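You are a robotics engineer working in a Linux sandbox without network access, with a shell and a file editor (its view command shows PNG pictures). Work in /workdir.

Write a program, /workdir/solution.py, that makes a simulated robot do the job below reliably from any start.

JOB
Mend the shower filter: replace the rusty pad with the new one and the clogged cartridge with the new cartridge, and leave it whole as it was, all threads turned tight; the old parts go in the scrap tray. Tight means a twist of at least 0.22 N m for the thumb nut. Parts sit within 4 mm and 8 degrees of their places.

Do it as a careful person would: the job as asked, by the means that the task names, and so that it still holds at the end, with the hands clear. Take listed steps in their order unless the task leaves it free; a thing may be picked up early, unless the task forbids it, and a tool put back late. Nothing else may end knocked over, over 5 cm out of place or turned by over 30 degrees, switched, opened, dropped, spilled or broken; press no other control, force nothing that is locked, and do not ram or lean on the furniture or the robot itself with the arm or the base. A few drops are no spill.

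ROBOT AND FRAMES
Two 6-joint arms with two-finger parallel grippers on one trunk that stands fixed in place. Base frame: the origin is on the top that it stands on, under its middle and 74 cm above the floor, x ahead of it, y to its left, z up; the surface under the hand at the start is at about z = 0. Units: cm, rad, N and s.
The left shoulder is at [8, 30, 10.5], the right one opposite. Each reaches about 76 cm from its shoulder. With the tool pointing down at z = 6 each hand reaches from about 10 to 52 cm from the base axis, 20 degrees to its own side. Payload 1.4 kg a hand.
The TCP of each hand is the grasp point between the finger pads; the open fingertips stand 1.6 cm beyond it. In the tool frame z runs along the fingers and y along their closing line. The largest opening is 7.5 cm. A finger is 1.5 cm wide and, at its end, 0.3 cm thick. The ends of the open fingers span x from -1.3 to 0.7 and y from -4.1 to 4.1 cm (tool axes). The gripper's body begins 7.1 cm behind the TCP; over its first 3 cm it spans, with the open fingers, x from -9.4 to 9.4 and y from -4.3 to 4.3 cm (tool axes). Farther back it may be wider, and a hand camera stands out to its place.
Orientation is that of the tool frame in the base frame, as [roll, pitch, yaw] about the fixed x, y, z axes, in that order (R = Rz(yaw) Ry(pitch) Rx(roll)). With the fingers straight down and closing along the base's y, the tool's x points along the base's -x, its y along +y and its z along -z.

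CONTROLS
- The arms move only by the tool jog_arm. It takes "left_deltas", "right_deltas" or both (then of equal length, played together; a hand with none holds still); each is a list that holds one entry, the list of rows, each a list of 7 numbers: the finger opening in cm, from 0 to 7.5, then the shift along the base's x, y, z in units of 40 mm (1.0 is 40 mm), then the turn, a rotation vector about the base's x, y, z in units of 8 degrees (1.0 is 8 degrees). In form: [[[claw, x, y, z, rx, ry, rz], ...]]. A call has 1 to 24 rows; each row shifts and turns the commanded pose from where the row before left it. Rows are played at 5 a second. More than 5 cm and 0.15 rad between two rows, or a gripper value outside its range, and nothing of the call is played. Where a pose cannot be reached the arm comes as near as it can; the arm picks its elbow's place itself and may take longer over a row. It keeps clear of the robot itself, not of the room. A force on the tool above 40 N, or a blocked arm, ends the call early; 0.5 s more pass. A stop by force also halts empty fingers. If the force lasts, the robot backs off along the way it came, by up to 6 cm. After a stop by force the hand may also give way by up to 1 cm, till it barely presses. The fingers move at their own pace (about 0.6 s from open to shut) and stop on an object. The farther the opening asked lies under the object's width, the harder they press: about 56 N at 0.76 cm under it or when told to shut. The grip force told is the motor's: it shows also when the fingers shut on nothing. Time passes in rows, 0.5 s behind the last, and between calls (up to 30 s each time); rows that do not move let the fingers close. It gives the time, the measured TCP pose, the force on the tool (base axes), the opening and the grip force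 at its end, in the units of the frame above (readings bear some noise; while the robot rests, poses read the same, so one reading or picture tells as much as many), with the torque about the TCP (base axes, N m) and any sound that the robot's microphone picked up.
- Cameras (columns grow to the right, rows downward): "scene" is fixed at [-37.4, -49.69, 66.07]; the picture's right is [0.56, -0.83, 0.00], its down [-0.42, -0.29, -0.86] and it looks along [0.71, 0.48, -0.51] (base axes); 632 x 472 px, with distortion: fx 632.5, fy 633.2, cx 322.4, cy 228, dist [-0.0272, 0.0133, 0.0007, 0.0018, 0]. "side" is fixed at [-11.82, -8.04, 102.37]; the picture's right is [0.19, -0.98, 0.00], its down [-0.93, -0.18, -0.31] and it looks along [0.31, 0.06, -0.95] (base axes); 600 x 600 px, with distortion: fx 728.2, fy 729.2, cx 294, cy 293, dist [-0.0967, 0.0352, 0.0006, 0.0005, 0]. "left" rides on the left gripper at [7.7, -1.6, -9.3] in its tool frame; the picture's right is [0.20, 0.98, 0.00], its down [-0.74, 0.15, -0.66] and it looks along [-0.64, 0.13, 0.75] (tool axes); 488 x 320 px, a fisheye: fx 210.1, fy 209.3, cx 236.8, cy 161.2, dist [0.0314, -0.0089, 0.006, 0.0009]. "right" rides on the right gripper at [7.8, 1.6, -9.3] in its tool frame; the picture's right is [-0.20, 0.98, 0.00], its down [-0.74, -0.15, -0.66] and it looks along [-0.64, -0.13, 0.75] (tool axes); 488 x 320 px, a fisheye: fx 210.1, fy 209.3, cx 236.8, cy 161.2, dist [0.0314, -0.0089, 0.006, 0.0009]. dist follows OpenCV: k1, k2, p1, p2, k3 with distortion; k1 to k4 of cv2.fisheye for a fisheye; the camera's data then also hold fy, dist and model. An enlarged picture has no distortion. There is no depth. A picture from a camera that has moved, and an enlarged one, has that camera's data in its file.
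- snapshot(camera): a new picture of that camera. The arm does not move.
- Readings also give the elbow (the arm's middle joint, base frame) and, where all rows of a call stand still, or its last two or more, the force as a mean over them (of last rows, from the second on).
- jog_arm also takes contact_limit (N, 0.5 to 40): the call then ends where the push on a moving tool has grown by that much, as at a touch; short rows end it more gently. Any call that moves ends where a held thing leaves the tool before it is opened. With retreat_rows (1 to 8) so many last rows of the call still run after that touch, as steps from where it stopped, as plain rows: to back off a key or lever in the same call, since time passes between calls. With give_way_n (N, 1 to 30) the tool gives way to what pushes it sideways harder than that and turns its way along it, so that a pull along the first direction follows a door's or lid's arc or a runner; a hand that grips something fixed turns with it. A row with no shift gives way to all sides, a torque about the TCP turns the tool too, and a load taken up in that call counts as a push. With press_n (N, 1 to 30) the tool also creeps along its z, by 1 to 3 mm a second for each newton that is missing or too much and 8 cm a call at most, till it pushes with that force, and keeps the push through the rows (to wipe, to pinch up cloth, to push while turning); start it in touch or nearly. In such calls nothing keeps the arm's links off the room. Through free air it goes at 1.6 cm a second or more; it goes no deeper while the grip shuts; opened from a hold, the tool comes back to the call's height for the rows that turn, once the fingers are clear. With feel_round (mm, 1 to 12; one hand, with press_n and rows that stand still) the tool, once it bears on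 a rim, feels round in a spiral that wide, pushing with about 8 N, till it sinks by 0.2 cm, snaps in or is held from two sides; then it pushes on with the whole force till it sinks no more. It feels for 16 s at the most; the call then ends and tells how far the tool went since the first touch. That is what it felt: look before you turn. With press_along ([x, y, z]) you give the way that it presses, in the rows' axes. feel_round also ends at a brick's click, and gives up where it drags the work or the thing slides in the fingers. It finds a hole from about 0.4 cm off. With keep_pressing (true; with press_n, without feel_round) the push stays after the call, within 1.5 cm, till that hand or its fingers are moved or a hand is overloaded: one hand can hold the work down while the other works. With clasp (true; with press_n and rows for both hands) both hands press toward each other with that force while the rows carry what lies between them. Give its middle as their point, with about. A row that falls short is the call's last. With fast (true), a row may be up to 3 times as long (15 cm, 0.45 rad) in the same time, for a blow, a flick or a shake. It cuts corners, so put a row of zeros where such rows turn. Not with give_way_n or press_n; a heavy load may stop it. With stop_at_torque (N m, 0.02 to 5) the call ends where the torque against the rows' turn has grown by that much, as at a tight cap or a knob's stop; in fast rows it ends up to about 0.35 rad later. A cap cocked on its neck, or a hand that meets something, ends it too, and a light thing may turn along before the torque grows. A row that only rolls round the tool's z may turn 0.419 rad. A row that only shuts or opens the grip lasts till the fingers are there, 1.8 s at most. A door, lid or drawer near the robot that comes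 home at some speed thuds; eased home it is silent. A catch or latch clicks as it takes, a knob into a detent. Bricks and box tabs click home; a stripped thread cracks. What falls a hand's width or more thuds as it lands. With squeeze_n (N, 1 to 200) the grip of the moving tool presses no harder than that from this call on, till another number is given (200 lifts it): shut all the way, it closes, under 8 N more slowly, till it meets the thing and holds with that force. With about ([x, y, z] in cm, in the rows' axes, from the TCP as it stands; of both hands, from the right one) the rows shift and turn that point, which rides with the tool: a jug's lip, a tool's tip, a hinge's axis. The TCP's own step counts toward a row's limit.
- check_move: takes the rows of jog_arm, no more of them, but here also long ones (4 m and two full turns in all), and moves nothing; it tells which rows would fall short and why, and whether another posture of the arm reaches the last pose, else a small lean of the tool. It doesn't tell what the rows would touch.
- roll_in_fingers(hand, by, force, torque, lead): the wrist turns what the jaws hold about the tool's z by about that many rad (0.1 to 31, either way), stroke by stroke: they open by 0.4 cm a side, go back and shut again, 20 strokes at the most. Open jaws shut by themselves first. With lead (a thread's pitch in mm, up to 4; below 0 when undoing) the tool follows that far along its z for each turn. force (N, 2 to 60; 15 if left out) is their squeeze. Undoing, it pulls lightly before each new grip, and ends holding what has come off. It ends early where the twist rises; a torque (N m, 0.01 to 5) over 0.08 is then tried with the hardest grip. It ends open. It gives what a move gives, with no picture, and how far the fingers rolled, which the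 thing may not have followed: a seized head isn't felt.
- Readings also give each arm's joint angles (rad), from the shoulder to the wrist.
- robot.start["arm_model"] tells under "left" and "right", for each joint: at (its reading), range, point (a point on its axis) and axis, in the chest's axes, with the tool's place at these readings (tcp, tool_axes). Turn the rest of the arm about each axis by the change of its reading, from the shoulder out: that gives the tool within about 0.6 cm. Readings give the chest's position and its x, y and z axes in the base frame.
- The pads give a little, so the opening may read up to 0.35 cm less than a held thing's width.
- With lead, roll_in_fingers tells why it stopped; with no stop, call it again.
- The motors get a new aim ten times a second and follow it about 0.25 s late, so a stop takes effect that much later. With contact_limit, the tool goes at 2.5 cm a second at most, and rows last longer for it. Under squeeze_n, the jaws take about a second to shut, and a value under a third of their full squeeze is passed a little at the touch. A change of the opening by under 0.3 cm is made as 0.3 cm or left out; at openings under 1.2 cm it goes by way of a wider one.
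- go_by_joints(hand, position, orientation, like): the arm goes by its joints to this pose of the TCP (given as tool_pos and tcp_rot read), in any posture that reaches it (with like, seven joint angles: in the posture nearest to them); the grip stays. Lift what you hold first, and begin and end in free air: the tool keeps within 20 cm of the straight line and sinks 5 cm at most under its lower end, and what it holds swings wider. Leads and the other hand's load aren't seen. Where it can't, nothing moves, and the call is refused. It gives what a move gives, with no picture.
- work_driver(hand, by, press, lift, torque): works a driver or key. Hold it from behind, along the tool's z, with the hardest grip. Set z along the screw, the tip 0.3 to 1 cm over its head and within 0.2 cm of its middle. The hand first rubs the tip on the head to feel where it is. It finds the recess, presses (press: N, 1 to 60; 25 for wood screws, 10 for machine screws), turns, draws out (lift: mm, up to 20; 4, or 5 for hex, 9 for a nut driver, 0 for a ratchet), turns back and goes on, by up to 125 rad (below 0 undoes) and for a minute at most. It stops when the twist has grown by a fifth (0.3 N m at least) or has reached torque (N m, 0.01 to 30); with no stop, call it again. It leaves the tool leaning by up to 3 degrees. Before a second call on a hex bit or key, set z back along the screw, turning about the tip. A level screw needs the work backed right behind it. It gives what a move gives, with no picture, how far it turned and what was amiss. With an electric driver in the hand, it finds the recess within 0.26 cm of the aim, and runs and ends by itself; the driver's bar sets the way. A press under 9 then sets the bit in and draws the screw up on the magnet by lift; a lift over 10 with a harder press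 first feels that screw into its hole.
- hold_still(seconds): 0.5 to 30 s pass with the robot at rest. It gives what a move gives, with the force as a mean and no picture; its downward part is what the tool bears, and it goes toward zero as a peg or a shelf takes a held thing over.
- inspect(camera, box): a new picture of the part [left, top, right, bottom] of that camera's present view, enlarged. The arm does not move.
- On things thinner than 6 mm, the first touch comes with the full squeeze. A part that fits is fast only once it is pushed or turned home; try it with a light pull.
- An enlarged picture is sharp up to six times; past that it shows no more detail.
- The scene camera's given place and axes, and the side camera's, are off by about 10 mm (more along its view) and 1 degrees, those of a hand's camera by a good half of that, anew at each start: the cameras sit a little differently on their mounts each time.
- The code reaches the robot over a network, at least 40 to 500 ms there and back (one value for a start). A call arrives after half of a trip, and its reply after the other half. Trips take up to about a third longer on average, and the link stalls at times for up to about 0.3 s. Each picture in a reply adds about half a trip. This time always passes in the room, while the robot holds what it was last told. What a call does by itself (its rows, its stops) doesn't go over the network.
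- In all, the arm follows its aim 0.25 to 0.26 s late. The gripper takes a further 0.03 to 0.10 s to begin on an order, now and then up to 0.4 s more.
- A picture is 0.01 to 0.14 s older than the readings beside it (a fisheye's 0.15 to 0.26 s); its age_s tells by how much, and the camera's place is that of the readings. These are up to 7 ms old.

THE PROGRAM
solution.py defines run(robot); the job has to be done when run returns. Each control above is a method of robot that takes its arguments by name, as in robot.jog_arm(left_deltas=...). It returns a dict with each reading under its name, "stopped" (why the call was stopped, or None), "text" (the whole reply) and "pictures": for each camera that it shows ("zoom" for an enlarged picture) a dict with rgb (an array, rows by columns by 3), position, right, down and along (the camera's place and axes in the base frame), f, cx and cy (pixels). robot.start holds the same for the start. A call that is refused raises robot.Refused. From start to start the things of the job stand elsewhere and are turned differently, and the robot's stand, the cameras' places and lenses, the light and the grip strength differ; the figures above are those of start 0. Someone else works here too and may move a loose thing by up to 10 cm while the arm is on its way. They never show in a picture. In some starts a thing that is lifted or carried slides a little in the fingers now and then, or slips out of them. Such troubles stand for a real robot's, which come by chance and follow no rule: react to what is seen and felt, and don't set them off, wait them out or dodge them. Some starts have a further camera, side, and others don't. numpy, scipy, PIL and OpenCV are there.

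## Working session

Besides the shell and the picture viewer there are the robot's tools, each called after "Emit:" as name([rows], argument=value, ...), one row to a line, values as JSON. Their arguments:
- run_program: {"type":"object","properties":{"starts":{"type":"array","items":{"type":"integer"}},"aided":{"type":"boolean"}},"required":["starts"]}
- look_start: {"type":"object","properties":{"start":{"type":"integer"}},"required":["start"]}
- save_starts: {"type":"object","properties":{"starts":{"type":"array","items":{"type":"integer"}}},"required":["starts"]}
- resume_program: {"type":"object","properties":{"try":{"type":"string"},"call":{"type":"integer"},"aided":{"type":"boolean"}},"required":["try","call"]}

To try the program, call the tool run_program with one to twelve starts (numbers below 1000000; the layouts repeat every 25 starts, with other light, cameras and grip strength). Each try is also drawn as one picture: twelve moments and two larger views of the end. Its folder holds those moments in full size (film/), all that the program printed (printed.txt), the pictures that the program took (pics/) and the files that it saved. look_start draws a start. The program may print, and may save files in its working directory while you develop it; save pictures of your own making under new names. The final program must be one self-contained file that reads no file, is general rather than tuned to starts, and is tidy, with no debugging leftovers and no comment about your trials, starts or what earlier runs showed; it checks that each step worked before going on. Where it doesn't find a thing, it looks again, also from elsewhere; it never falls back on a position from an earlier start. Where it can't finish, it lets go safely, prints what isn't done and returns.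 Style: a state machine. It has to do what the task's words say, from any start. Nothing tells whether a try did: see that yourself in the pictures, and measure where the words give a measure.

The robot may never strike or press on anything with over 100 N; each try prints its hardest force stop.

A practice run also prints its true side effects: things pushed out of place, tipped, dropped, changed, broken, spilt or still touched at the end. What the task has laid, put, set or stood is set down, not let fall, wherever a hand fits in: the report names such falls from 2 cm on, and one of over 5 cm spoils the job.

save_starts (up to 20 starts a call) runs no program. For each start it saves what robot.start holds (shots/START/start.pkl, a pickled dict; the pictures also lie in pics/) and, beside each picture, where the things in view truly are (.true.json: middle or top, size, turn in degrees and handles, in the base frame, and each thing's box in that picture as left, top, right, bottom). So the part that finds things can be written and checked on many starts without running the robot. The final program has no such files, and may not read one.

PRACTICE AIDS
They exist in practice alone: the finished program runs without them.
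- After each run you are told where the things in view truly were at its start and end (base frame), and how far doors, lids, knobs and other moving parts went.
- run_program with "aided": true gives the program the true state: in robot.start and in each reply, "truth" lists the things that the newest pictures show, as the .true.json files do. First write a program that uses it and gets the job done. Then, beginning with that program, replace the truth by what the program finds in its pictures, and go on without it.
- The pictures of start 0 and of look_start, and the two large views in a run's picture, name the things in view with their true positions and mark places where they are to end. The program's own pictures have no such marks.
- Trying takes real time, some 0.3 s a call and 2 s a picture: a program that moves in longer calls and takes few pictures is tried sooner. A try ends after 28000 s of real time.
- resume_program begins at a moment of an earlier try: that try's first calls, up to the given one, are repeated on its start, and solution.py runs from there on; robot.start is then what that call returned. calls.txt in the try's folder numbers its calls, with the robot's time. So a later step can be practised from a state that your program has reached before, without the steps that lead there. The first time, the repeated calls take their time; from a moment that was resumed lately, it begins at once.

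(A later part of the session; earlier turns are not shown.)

View /workdir/view/a.png

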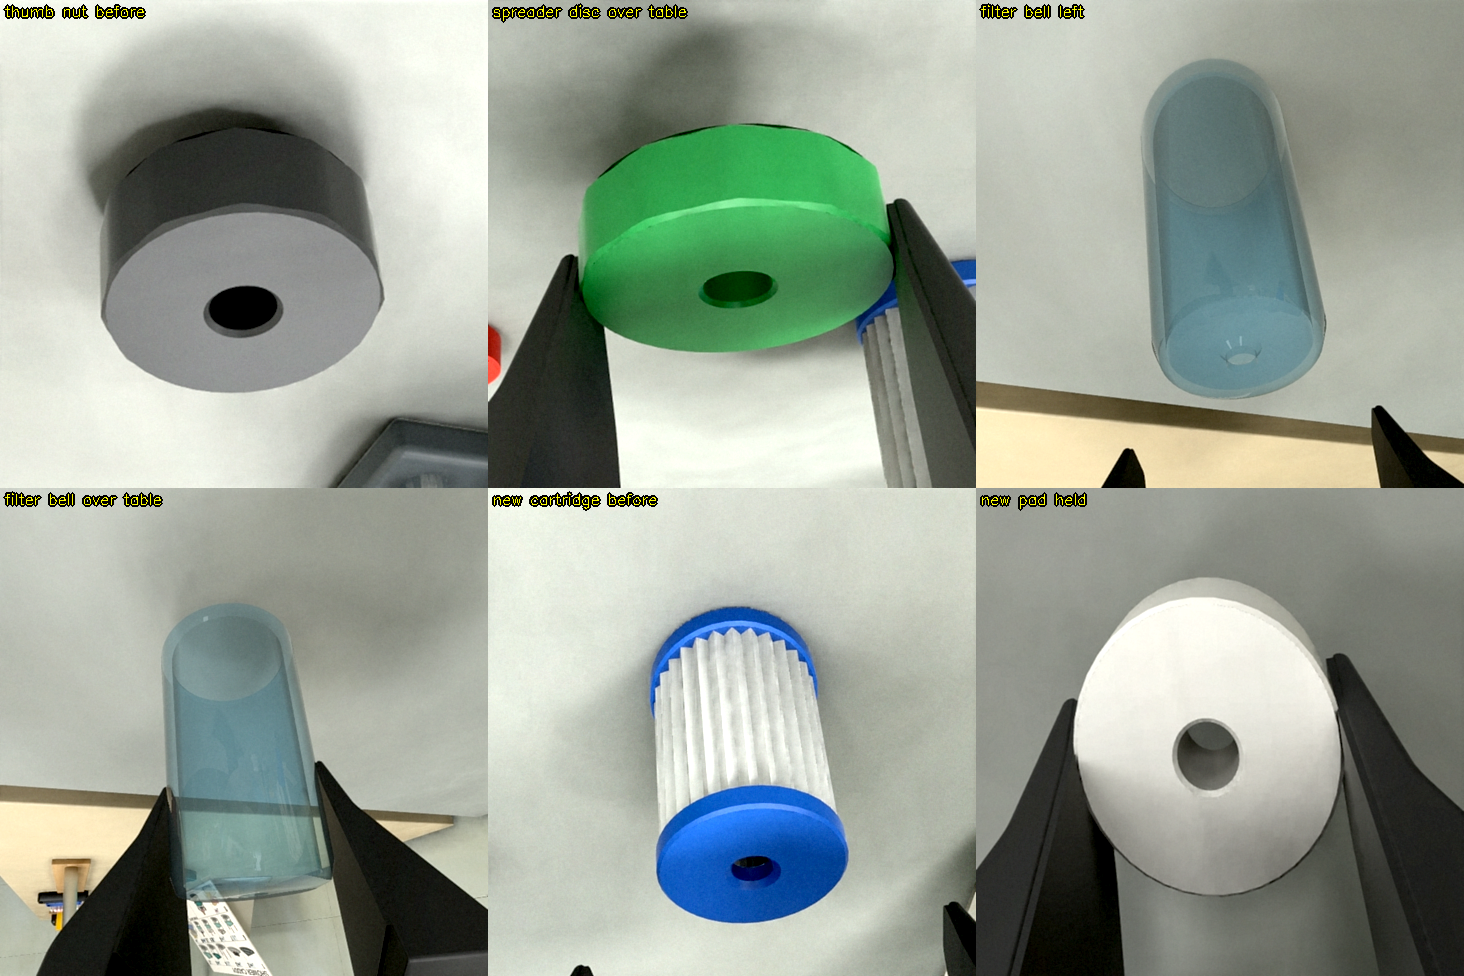

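```bash
cd /workdir/dev; ls -la . src ck; cat build.py; cat src/10_head.py src/20_kin.py
```

```text
.:
total 392
drwxr-xr-x 5 agent agent   4096 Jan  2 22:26 .
drwxr-xr-x 8 agent agent   4096 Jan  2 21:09 ..
drwxr-xr-x 2 agent agent   4096 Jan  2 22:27 __pycache__
-rw-r--r-- 1 agent agent    182 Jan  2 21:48 build.py
-rw-r--r-- 1 agent agent 223354 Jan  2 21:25 cal.pkl
drwxr-xr-x 2 agent agent   4096 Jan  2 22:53 ck
-rw-r--r-- 1 agent agent    635 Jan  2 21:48 dbg.py
-rw-r--r-- 1 agent agent   7770 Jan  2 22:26 exp.py
-rw-r--r-- 1 agent agent   1431 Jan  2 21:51 harness.py
-rw-r--r-- 1 agent agent   1795 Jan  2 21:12 kin.py
-rw-r--r-- 1 agent agent    947 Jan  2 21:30 lay.py
-rw-r--r-- 1 agent agent    573 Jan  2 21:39 lay2.py
-rw-r--r-- 1 agent agent   3129 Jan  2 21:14 lib0.py
-rw-r--r-- 1 agent agent    509 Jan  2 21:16 mont.py
-rw-r--r-- 1 agent agent    609 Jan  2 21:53 moves.py
-rw-r--r-- 1 agent agent    616 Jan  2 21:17 rect.py
-rw-r--r-- 1 agent agent    654 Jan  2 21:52 show.py
-rw-r--r-- 1 agent agent  39834 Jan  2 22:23 sol.py
drwxr-xr-x 2 agent agent   4096 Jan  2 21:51 src
-rw-r--r-- 1 agent agent    957 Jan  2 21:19 t1.py
-rw-r--r-- 1 agent agent    862 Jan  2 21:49 t10.py
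-rw-r--r-- 1 agent agent    675 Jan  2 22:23 t11.py
-rw-r--r-- 1 agent agent   1246 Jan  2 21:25 t2.py
-rw-r--r-- 1 agent agent   1917 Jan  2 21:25 t3.py
-rw-r--r-- 1 agent agent   1146 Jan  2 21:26 t4.py
-rw-r--r-- 1 agent agent   2723 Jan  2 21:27 t5.py
-rw-r--r-- 1 agent agent   2495 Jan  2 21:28 t6.py
-rw-r--r-- 1 agent agent   2018 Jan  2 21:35 t7.py
-rw-r--r-- 1 agent agent   1029 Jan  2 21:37 t8.py
-rw-r--r-- 1 agent agent   2166 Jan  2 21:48 t9.py
-rw-r--r-- 1 agent agent    301 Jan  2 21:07 truth.py
-rw-r--r-- 1 agent agent   8216 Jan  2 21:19 vis.py

ck:
total 8396
drwxr-xr-x 2 agent agent   4096 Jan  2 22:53 .
drwxr-xr-x 5 agent agent   4096 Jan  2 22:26 ..
-rw-r--r-- 1 agent agent 954116 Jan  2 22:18 bare.pkl
-rw-r--r-- 1 agent agent 953981 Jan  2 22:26 cart.pkl
-rw-r--r-- 1 agent agent 953828 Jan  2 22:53 near.pkl
-rw-r--r-- 1 agent agent 953039 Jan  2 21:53 nut0.pkl
-rw-r--r-- 1 agent agent 953173 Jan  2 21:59 nut1.pkl
-rw-r--r-- 1 agent agent 953197 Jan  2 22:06 nut2.pkl
-rw-r--r-- 1 agent agent 953775 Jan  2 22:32 nuton.pkl
-rw-r--r-- 1 agent agent 953871 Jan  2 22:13 off3.pkl
-rw-r--r-- 1 agent agent 954085 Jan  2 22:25 pad.pkl

src:
total 56
drwxr-xr-x 2 agent agent  4096 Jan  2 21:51 .
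drwxr-xr-x 5 agent agent  4096 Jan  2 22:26 ..
-rw-r--r-- 1 agent agent  1599 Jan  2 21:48 10_head.py
-rw-r--r-- 1 agent agent  6483 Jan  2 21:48 20_kin.py
-rw-r--r-- 1 agent agent 13760 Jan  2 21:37 30_cam.py
-rw-r--r-- 1 agent agent  3490 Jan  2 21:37 40_models.py
-rw-r--r-- 1 agent agent  4052 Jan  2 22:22 50_room.py
-rw-r--r-- 1 agent agent 10450 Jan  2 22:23 60_arm.py
import glob
def source(): return ''.join(open(f).read() for f in sorted(glob.glob('/workdir/dev/src/*.py')))
if __name__=='__main__': open('/workdir/dev/sol.py','w').write(source())
"""Mends the shower filter: strips the rod, scraps the old pad and cartridge, rebuilds it with the new ones.

All lengths are in cm. The joint readings are corrected by a model that is fitted to the hand cameras' views of
the filter; every part is found again just before it is taken, and measured in the fingers before it is threaded.
"""
from dataclasses import dataclass

import cv2
import numpy as np
from scipy.sparse.csgraph import dijkstra
from scipy.spatial.transform import Rotation

UP = np.array([0.0, 0.0, 1.0])
deg = np.radians


class Trouble(Exception):
    """A step did not work."""


class Slipped(Trouble):
    """The held part has left the fingers."""


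def turn(vector):
    vector = np.array(vector, float)
    return Rotation.from_rotvec(vector.reshape(-1, 3)).as_matrix().reshape(vector.shape + (3,))


def turn_of(matrix):
    return Rotation.from_matrix(matrix).as_rotvec()


def about_z(angle):
    return turn(np.multiply.outer(angle, UP))


def heading(vector):
    return np.arctan2(vector[..., 1], vector[..., 0])


def length(vector):
    return np.linalg.norm(vector, axis=-1)


def unit(vector):
    return vector / (length(vector)[..., None] + 1e-12)


def wrap(angle):
    return (angle + np.pi) % (2 * np.pi) - np.pi


def at_height(point, z):
    return np.array([point[0], point[1], z])


def apply(rot, vector):
    return (rot @ vector[..., None])[..., 0]


def inverse(rot):
    return np.swapaxes(rot, -1, -2)


def small_turn(rot):
    """The turn vector of a small rotation, quickly."""
    return 0.5 * (rot - inverse(rot))[..., [2, 0, 1], [1, 2, 0]]


# ---------------------------------------------------------------- kinematics and their calibration

JOINTS = [0, 1, 3, 4, 5, 6]
DOWN = np.diag([-1.0, 1.0, -1.0])


def tool_rot(yaw, tilt, lean=0.0):
    """The fingers point down; a negative tilt swings them away from the camera's side, lean swings them sideways."""
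    return about_z(yaw) @ DOWN @ turn(np.multiply.outer(tilt, [0, 1, 0])) @ turn(np.multiply.outer(lean, [1, 0, 0]))


class Chain:
    """An arm's six joints, as the robot's own model has them."""

    def __init__(self, start, side):
        model, chest, axes = start["arm_model"][side], np.array(start["chest position"]), np.array(start["chest axes"])
        self.zero = np.array(model["at"])[JOINTS]
        self.low, self.high = np.array(model["range"])[JOINTS].T + [[0.035], [-0.035]]
        self.points = np.array(model["point"])[JOINTS] @ axes + chest
        self.axes = unit(np.array(model["axis"])[JOINTS] @ axes)
        self.crossing = np.cross(np.eye(3), self.axes[:, None])
        self.tcp = np.array(model["tcp"]) @ axes + chest
        self.tool = Rotation.from_matrix((np.array(model["tool_axes"]) @ axes).T).as_matrix()

    def walk(self, q):
        """The tool's position and rotation, and the joints' points and axes."""
        rot, shift = np.broadcast_to(np.eye(3), q.shape[:-1] + (3, 3)), np.zeros(q.shape[:-1] + (3,))
        points, axes = [], []
        for j, crossing in enumerate(self.crossing):
            points.append(rot @ self.points[j] + shift)
            axes.append(rot @ self.axes[j])
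            angle = (q[..., j] - self.zero[j])[..., None, None]
            rot = rot @ (np.eye(3) + np.sin(angle) * crossing + (1 - np.cos(angle)) * (crossing @ crossing))
            shift = points[-1] - rot @ self.points[j]
        return rot @ self.tcp + shift, rot @ self.tool, np.stack(points, -2), np.stack(axes, -2)

    def margin(self, q):
        return np.minimum(q - self.low, self.high - q).min(-1)


def solve_joints(walk, pos, rot, q):
    """The joint angles near q at which walk gives these poses, and whether it does."""
    for _ in range(16):
        at, facing, points, axes = walk(q)
        miss = np.concatenate([pos - at, 20 * small_turn(rot @ inverse(facing))], -1)
        if np.abs(miss).max() < 2e-3:
            break
        slopes = np.concatenate([np.cross(axes, at[..., None, :] - points), 20 * axes], -1)
        step = np.linalg.solve(slopes @ inverse(slopes) + 0.1 * np.eye(6), slopes @ miss[..., None])[..., 0]
        q = q + step / np.maximum(1, np.abs(step).max(-1, keepdims=True) / 0.35)
    return q, (np.abs(miss).max(-1) < 0.02) & ((rot * facing).sum((-1, -2)) > 2)


@dataclass
class Sighting:
    """The pose of the filter, or of the arm's own fingers, in a hand camera's frame."""
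    q: np.ndarray
    slack: np.ndarray
    rot: np.ndarray
    pos: np.ndarray
    weight: np.ndarray
    of_fingers: bool


class Calibration:
    """Where tool and hand camera truly are at given joint readings.

    Its values are the camera's turn and shift on its mount, the shift of the arm's foot, and for each joint its
    offset, its backlash and the two parts of its encoder's wobble.
    """
    SPREAD = np.repeat([0.008, 0.5, 0.9, 0.045, 0.045, 0.003, 0.003] + [0.012] * 4, 3)

    def __init__(self, chain, eye, axes):
        self.chain, self.eye, self.axes = chain, eye, axes
        self.values, self.sightings = np.zeros(len(self.SPREAD)), []

    def walk(self, q, slack=0.0, values=None):
        values = self.values if values is None else values
        foot, offset, backlash, sine, cosine = np.split(values, [6, 9, 15, 21, 27], -1)[1:]
        pos, rot, points, axes = self.chain.walk(q + offset + backlash * slack + sine * np.sin(q) + cosine * np.cos(q))
        return pos + foot, rot, points + foot[..., None, :], axes

    def mount(self, values=None):
        """The camera's place and axes in the tool's frame."""
        values = self.values if values is None else values
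        return self.eye + values[..., 3:6], self.axes @ turn(-values[..., :3])

    def misses(self, sighting, values, site):
        """How far a sighting lies from what these values and the filter's site (x, y, yaw) foretell."""
        eye, axes = self.mount(values)
        if sighting.of_fingers:
            rot, pos = axes, apply(axes, -eye)
        else:
            at, facing = self.walk(sighting.q, sighting.slack, values)[:2]
            axes = axes @ inverse(facing)
            rot, pos = axes @ about_z(site[..., 2]), apply(axes, site * [1, 1, 0] - at - apply(facing, eye))
        return np.concatenate([small_turn(rot @ sighting.rot.T), pos - sighting.pos], -1)

    def add(self, q, slack, view, fit, of_fingers=False):
        both, pos = np.kron(np.eye(2), view.axes), view.axes @ (fit.pos - view.eye)
        information = both @ fit.information @ both.T
        lever = np.block([[np.eye(3), np.zeros((3, 3))], [np.cross(pos, np.eye(3)), np.eye(3)]])
        floor = lever @ np.diag(np.repeat([0.001, 0.03], 3) ** 2) @ lever.T
        weight = information @ np.linalg.inv(np.eye(6) + floor @ information)
        self.sightings.append(Sighting(q, slack, view.axes @ fit.rot, pos, weight, of_fingers))


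def calibrate(calibrations, site, site_spread):
    """Fits the arms' values, and the filter's site within its spread, to all sightings; returns the site."""
    spread = np.concatenate([site_spread, *[c.SPREAD for c in calibrations]])
    state = np.concatenate([np.zeros(3), *[c.values for c in calibrations]]) / spread
    trials = np.vstack([np.zeros(len(state)), 1e-3 * np.eye(len(state))])
    for step in range(7):
        information, pull = np.eye(len(state)), state.copy()
        values = (state + trials) * spread
        for calibration, own in zip(calibrations, np.split(values[:, 3:], len(calibrations), 1)):
            for sighting in calibration.sightings:
                misses = calibration.misses(sighting, own, site + values[:, :3])
                slopes = (misses[1:] - misses[0]) * 1e3
                doubt = 1 + misses[0] @ sighting.weight @ misses[0] / 25 * (step > 1)
                information += slopes @ sighting.weight @ slopes.T / doubt
                pull += slopes @ sighting.weight @ misses[0] / doubt
        state = state - np.linalg.solve(information, pull)
    for calibration, own in zip(calibrations, np.split((state * spread)[3:], len(calibrations))):
        calibration.values = own
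    return site + (state * spread)[:3]
```

```bash
cd /workdir/dev; cat src/30_cam.py src/40_models.py
```

```text
# ---------------------------------------------------------------- pictures

# Weights of red, green and blue in which a thing stands out from its background.
CHANNELS = {"dark": [-1 / 3] * 3, "bright": [1 / 3] * 3, "red": [1, -0.5, -0.5], "green": [-0.7, 1, -0.3],
            "blue": [-0.7, -0.3, 1], "slate": [-0.7, -0.3, 0.3], "yellow": [0.5, 0.5, -1], "rust": [1, 0, -1]}


class View:
    """A picture with its lens and its camera's place; the rows of axes are right, down and along."""

    def __init__(self, picture, eye=None, axes=None, gain=1.0):
        self.lens = picture
        self.rgb = picture["rgb"].astype(np.float32) * np.float32(gain)
        self.eye = np.array(picture["position"], float) if eye is None else eye
        self.axes = np.array([picture[k] for k in ("right", "down", "along")]) if axes is None else axes
        self.f = picture["f"]
        self.blocked = lambda points: np.zeros(points.shape[:-1], bool)
        self._channels = {}

    def project(self, points):
        lens, d = self.lens, (points - self.eye) @ self.axes.T
        if lens.get("model") == "fisheye":
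            r = np.hypot(d[..., 0], d[..., 1]) + 1e-9
            a = np.arctan2(r, d[..., 2])
            scale = a * np.polyval([*lens["dist"][::-1], 1], np.minimum(a, 1.5) ** 2) / r
            x, y = d[..., 0] * scale, d[..., 1] * scale
        else:
            depth = np.maximum(d[..., 2], 0.01)
            x, y = d[..., 0] / depth, d[..., 1] / depth
            if "dist" in lens:
                k1, k2, p1, p2, k3 = lens["dist"]
                r2 = np.minimum(x * x + y * y, 1.0)
                g = 1 + k1 * r2 + k2 * r2 ** 2 + k3 * r2 ** 3
                x, y = x * g + 2 * p1 * x * y + p2 * (r2 + 2 * x * x), y * g + p1 * (r2 + 2 * y * y) + 2 * p2 * x * y
        return np.stack([lens["cx"] + self.f * x, lens["cy"] + lens.get("fy", self.f) * y], -1)

    def shows(self, pixels, border=3):
        rows, columns = self.rgb.shape[:2]
        inside = ((pixels > border) & (pixels < [columns - 1 - border, rows - 1 - border])).all(-1)
        if self.lens.get("model") == "fisheye":
            inside &= length(pixels - [columns / 2, rows / 2]) < 0.46 * columns
        return inside

    def channel(self, name, blur=0.9):
        if (name, blur) not in self._channels:
            image = self.rgb if name == "any" else self.rgb @ np.array(CHANNELS[name], np.float32)
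            self._channels[name, blur] = cv2.GaussianBlur(image, (0, 0), blur)
        return self._channels[name, blur]

    def sample(self, name, pixels, blur=0.9):
        flat = pixels.reshape(-1, 2).astype(np.float32)
        grid = np.resize(flat, (-(-len(flat) // 1024), 1024, 2))
        values = cv2.remap(self.channel(name, blur), grid, None, cv2.INTER_LINEAR, borderMode=cv2.BORDER_REPLICATE)
        return values.reshape(-1, *values.shape[2:])[:len(flat)].reshape(pixels.shape[:-1] + values.shape[2:])

    def table_gain(self):
        """The gains that turn the table's colour into a middle grey."""
        pixels = self.project(np.mgrid[0:45, -45:45, 0:1].reshape(3, -1).T.astype(float))
        return 105.0 / np.median(self.sample("any", pixels[self.shows(pixels)]), axis=0)


@dataclass
class Edges:
    """Points on a model's edges with their directions; the model's side is the higher one in the channel."""
    points: np.ndarray
    along: np.ndarray
    outward: np.ndarray
    channel: str
    weight: float = 1.0

    def only(self, mask):
        return Edges(self.points[mask], self.along[mask], self.outward[mask], self.channel, self.weight)

    def clear_of(self, eye, cylinders):
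        """Without the points that lie behind upright cylinders (radius, bottom, top) on the model's axis."""
        seen = np.ones(len(self.points), bool)
        for cylinder in cylinders:
            seen &= ~behind_cylinder(self.points, eye, *cylinder)
        return self.only(seen)

    def in_view(self, view, rot, pos):
        """The points' pixels, and there the edge's direction and its outward normal."""
        world = self.points @ rot.T + pos
        pixels = view.project(world)
        along = unit(view.project(world + 0.01 * self.along @ rot.T) - pixels)
        normal = along[:, ::-1] * [1, -1]
        outward = view.project(world + 0.01 * self.outward @ rot.T) - pixels
        return pixels, along, normal * np.sign((outward * normal).sum(1))[:, None]


def joined(pieces, channel, weight=1.0):
    return Edges(*(np.vstack(column) for column in zip(*pieces)), channel, weight)


def line(start, end, outward, count, inset=0.1):
    start, end = np.array(start, float), np.array(end, float)
    points = start + np.linspace(inset, 1 - inset, count)[:, None] * (end - start)
    return points, np.tile(unit(end - start), (count, 1)), np.tile(np.array(outward, float), (count, 1))


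def circle(radius, z, count, sense=1):
    a = (np.arange(count) + 0.5) * 2 * np.pi / count
    radial = np.c_[np.cos(a), np.sin(a), 0 * a]
    return radius * radial + z * UP, np.cross(UP, radial), sense * radial


def behind_cylinder(points, eye, radius, bottom, top):
    ray = eye - points
    rise = np.where(np.abs(ray[..., 2]) < 1e-9, 1e-9, ray[..., 2])
    a, b = (bottom - points[..., 2]) / rise, (top - points[..., 2]) / rise
    first, last = np.maximum(np.minimum(a, b), 0), np.minimum(np.maximum(a, b), 1)
    nearest = -(points[..., :2] * ray[..., :2]).sum(-1) / ((ray[..., :2] ** 2).sum(-1) + 1e-9)
    nearest = np.clip(nearest, first, np.maximum(first, last))
    return (last > first) & (length(points[..., :2] + nearest[..., None] * ray[..., :2]) < radius)


def outline(profile, eye, count=48, sides=5):
    """The silhouette of a convex solid of revolution with the profile (radius, z), as pieces of edges."""
    profile = np.array(profile, float)
    radial, along, _ = circle(1.0, 0.0, count)
    corners = radial[:, None] * profile[None, :, :1] + UP * profile[None, :, 1:]
    sight = np.arctan2(eye[2] - corners[..., 2], ((eye - corners) * radial[:, None]).sum(-1))
    sight = wrap(sight - sight[:, :1]) + sight[:, :1]
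    pieces, each = [], np.arange(count)
    for corner, sense in ((sight.argmax(1), -1), (sight.argmin(1), 1)):
        slope = sight[each, corner] + sense * np.pi / 2
        outward = radial * np.cos(slope)[:, None] + UP * np.sin(slope)[:, None]
        points = corners[each, corner]
        good = (np.cos(slope) > 0.02) & (np.abs(np.sin(slope)) > 0.12)
        good &= ((points - UP * profile[:, 1].mean()) * outward).sum(1) > 0
        pieces.append((points[good], along[good], outward[good]))
    radius = profile[:, 0].max()
    wall = profile[profile[:, 0] == radius, 1]
    if sides and length(eye[:2]) > 1.2 * radius:
        for sense in (-1, 1):
            outward = about_z(heading(eye) + sense * np.arccos(radius / length(eye[:2])))[:, 0]
            foot = radius * outward
            pieces.append(line(foot + wall.min() * UP, foot + wall.max() * UP, outward, sides, 0.5 / sides))
    return pieces


def edge_candidates(view, edges, pixels, along, normal, reach):
    """Offsets along the normals and strengths of the four best steps in the picture near each pixel."""
    steps = np.arange(-reach - 1, reach + 1.01, 0.5)
    strip = (pixels[:, None, None] + steps[:, None, None] * normal[:, None, None]
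             + 1.2 * np.arange(-2, 3)[:, None] * along[:, None, None])
    values = view.sample(edges.channel, strip).mean(2)
    drop = values[:, :-2] - values[:, 2:]
    if edges.channel == "any":
        drop = np.sqrt((drop ** 2).mean(-1))
    before, here, after = drop[:, :-2], drop[:, 1:-1], drop[:, 2:]
    peaks = np.where((here >= before) & (here > after), np.maximum(here, 0), 0)
    best = np.arange(len(pixels))[:, None], np.argsort(-peaks, 1)[:, :4]
    between = (before - after)[best] / np.minimum((before - 2 * here + after)[best], -1e-6)
    return steps[2:-2][best[1]] + 0.25 * np.clip(between, -1, 1), peaks[best]


@dataclass
class Fit:
    """A model's pose, the information on its (turn, shift), and the shares of its edges that were found."""
    rot: np.ndarray
    pos: np.ndarray
    information: np.ndarray
    score: float = 0.0
    shares: tuple = ()
    count: int = 0


def fit_edges(view, model, rot, pos, spread, reaches=(10, 5, 3), about=None):
    """Pulls the model's edges onto the picture's; spread is the pose's uncertainty (turn, shift) about a pose."""
    prior_rot, prior_pos = about or (rot, pos)
    prior = np.diag(np.array(spread, float) ** -2) if np.ndim(spread) == 1 else np.linalg.inv(spread)
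    for reach in reaches:
        groups = []
        for edges in model(rot.T @ (view.eye - pos)):
            world = edges.points @ rot.T + pos
            edges = edges.only(view.shows(view.project(world), 4) & ~view.blocked(world))
            if len(edges.points):
                pixels, along, normal = edges.in_view(view, rot, pos)
                groups.append((edges, pixels, normal, *edge_candidates(view, edges, pixels, along, normal, reach)))
            else:
                groups.append(None)
        if not any(groups):
            return Fit(rot, pos, np.zeros((6, 6)))
        for width in (0.5 * reach, 0.35 * reach, 0.25 * reach, max(0.7, 0.18 * reach)):
            information, pull, found = np.zeros((6, 6)), np.zeros(6), []
            for edges, pixels, normal, offsets, strengths in filter(None, groups):
                arms = edges.points @ rot.T
                now = view.project(arms + pos)
                slopes = ((view.project(arms + pos + 1e-3 * np.eye(3)[:, None]) - now) * normal).sum(-1).T * 1e3
                slopes = np.c_[np.cross(arms, slopes), slopes]
                misses = offsets - ((now - pixels) * normal).sum(1)[:, None]
                belief = strengths ** 2 / (strengths ** 2 + 2.5 ** 2) * np.exp(-0.5 * (misses / width) ** 2)
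                belief *= np.sqrt(strengths / (strengths.max(1, keepdims=True) + 1e-6))
                belief /= belief.sum(1, keepdims=True) + 0.15
                weight = edges.weight / (2 * max(width, 1.0)) ** 2
                information += weight * slopes.T @ (slopes * belief.sum(1)[:, None])
                pull += weight * slopes.T @ (belief * misses).sum(1)
                found.append(belief.sum(1) > 0.5)
            away = np.r_[turn_of(rot @ prior_rot.T), pos - prior_pos]
            step = np.linalg.solve(information + prior, pull - prior @ away)
            rot, pos = turn(step[:3]) @ rot, pos + step[3:]
    shares, hits = iter([hit.mean() for hit in found]), np.concatenate(found)
    return Fit(rot, pos, information, hits.mean(), tuple(next(shares) if g else np.nan for g in groups), len(hits))


def contrast(view, model, rots, places, eye, grain):
    """How well the model, as seen from eye in its own frame, stands out at each of many poses (0 to 1)."""
    blur = round(float(np.clip(0.6 * grain * view.f / np.median(length(places - view.eye)), 0.7, 12)), 1)
    total, weights = np.zeros(len(places)), 0.0
    for edges in model(eye):
        if not len(edges.points):
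            continue
        inner, outer = (np.einsum("nij,kj->nki", rots, edges.points + s * grain * edges.outward) + places[:, None]
                        for s in (-1, 1))
        pixels = view.project(inner), view.project(outer)
        step = view.sample(edges.channel, pixels[0], blur) - view.sample(edges.channel, pixels[1], blur)
        if edges.channel == "any":
            step = np.abs(step).mean(-1)
        seen = view.shows(pixels[0]) & view.shows(pixels[1])
        total += edges.weight * (seen * step / (np.abs(step) + 10)).sum(1)
        weights += edges.weight * len(edges.points)
    return total / weights


def slide(view, model, rot, pos, span, deep=0.0):
    """The position within span across the line of sight, and deep along it, where the model stands out best."""
    sight = unit(pos - view.eye)
    across = unit(np.cross(sight, view.axes[1]))
    frame = np.array([across, np.cross(sight, across), sight])
    while True:
        grain = span / 8
        offsets = np.stack(np.meshgrid(*[np.linspace(-span, span, 17)] * 2, np.unique([-deep, 0, deep])), -1)
        places = pos + offsets.reshape(-1, 3) @ frame
        rots = np.broadcast_to(rot, (len(places), 3, 3))
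        pos = places[contrast(view, model, rots, places, rot.T @ (view.eye - pos), grain).argmax()]
        if grain < 0.12:
            return pos
        span, deep = 2.5 * grain, deep / 2


def scan(view, model, centre, span, grain, yaws=None, count=4, apart=3.0):
    """The best places (score, position, yaw) of a model on the table; a round one is given no yaws."""
    axes = [np.arange(c - s, c + s + 1e-6, grain) for c, s in zip(centre[:2], np.broadcast_to(span, 2))]
    places = np.stack(np.meshgrid(*axes, [centre[2]]), -1).reshape(-1, 3)
    places = places[view.shows(view.project(places), -20)]
    if not len(places):
        return []
    sight = view.eye - places
    if yaws is None:
        angles = heading(sight)
        eye = np.array([np.median(length(sight[:, :2])), 0, np.median(sight[:, 2])])
        scores = np.concatenate([contrast(view, model, about_z(angles[i:i + 4000]), places[i:i + 4000], eye, grain)
                                 for i in range(0, len(places), 4000)])
    else:
        table = [contrast(view, model, np.broadcast_to(about_z(yaw), (len(places), 3, 3)), places,
                          about_z(-yaw) @ np.median(sight, axis=0), grain) for yaw in yaws]
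        scores, angles = np.max(table, 0), np.array(yaws)[np.argmax(table, 0)]
    best = []
    for _ in range(count):
        i = scores.argmax()
        if scores[i] > 0:
            best.append((scores[i], places[i], angles[i]))
        scores = np.where(length(places - places[i]) < apart, -1, scores)
    return best


# ---------------------------------------------------------------- what the things look like

def puck(radius, bottom, top, chamfer=0.07):
    return [(radius - chamfer, bottom), (radius, bottom + chamfer), (radius, top - chamfer), (radius - chamfer, top)]


def plate_edges(eye, cylinders, count=20):
    pieces, bevel = [], 0.12
    for outward, half, side in (((1, 0, 0), 4.5, 5.0), ((-1, 0, 0), 4.5, 5.0),
                                ((0, 1, 0), 5.0, 4.5), ((0, -1, 0), 5.0, 4.5)):
        outward = np.array(outward, float)
        corner = outward * (half - bevel) + UP * (bevel if eye @ outward > half else 0.6 - bevel)
        along = np.cross(UP, outward)
        normal = unit(np.cross(along, eye - corner))
        middle = corner + bevel * normal
        pieces.append(line(middle - side * along, middle + side * along, normal, count, 0.05))
    edges = joined(pieces, "slate").clear_of(eye, [(3.75, 0.6, 4.1), *cylinders])
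    under_ports = np.abs(edges.points[:, 0] + (eye[0] - edges.points[:, 0]) * 2.0 / eye[2]) < 1.6
    return edges.only(~under_ports)


def crown_model(eye):
    """The round upper end of the whole filter: nut, ring and disc."""
    nut, ring = (1.85, 15.55, 17.0), (1.35, 14.2, 15.1)
    return [joined(outline(puck(1.77, 15.6, 16.9, 0.1), eye, 20, 2), "dark"),
            joined(outline(puck(1.3, 14.2, 15.1), eye, 20, 2), "red").clear_of(eye, [nut]),
            joined(outline(puck(2.25, 12.0, 13.2), eye, 20, 2), "green").clear_of(eye, [nut, ring])]


def whole_filter_model(eye):
    nut = (1.85, 15.55, 17.0)
    return [plate_edges(eye, [(3.0, 4.0, 14.2), nut]),
            joined(outline(puck(1.77, 15.6, 16.9, 0.1), eye, 48, 4), "dark", 0.5).clear_of(eye, []),
            joined(outline(puck(1.3, 14.2, 15.1), eye, 48, 4), "red").clear_of(eye, [nut])]


def tray_model(eye):
    pieces = []
    for quarter in range(4):
        outward, along = about_z(quarter * np.pi / 2).T[:2]
        facing = eye @ outward > 7.5
        middle = outward * (7.3 if facing else 7.5) + UP * (0.2 if facing else 2.9)
        pieces.append(line(middle - 7 * along, middle + 7 * along, unit(np.cross(along, eye - middle)), 8))
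    return [joined(pieces, "yellow")]


def leaflet_model(eye):
    """The leaflet's printed face; its own x points away from the reader."""
    a, b, c, d = (-9.65, 21, 0.1), (-9.65, -21, 0.1), (5.5, -21, 26.5), (5.5, 21, 26.5)
    return [joined([line(a, b, (-0.5, 0, -0.87), 14, 0.03), line(b, c, (0, -1, 0), 10, 0.04),
                    line(c, d, (0.5, 0, 0.87), 14, 0.03), line(d, a, (0, 1, 0), 10, 0.04)], "bright")]


def finger_model(width):
    pieces = []
    for s in (-1, 1):
        def at(x, y, z):
            return x, s * (width / 2 + y), z
        front, back, outer = at(0.514, 0.06, 1.63), at(-0.77, 0.06, 1.6), at(0.514, 0.33, 1.57)
        bend = at(0.514, 0.816, -1.125)
        pieces += [line(front, back, (0, -s, 0.3), 5), line(back, at(-3.39, 0.133, -1.5), (0, -s, 0), 14),
                   line(outer, bend, (0, s, 0), 12), line(bend, at(0.514, 2.22, -4.5), (0, s, 0), 12),
                   line(at(0.514, 0.09, 1.57), at(0.514, 0.3, 1.57), (0.3, 0, 1), 4)]
    edges = joined(pieces, "dark")
    return lambda eye: [edges]


def pad_model(eye):
    return [joined([circle(2.1, 1.97, 24)], "bright"), joined([circle(0.52, 1.97, 8, -1)], "bright")]


def cartridge_model(eye):
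    return [joined(outline(puck(2.2, 5.5, 6.0), eye, 24, 1), "blue"), joined([circle(0.52, 5.97, 8, -1)], "blue")]
```

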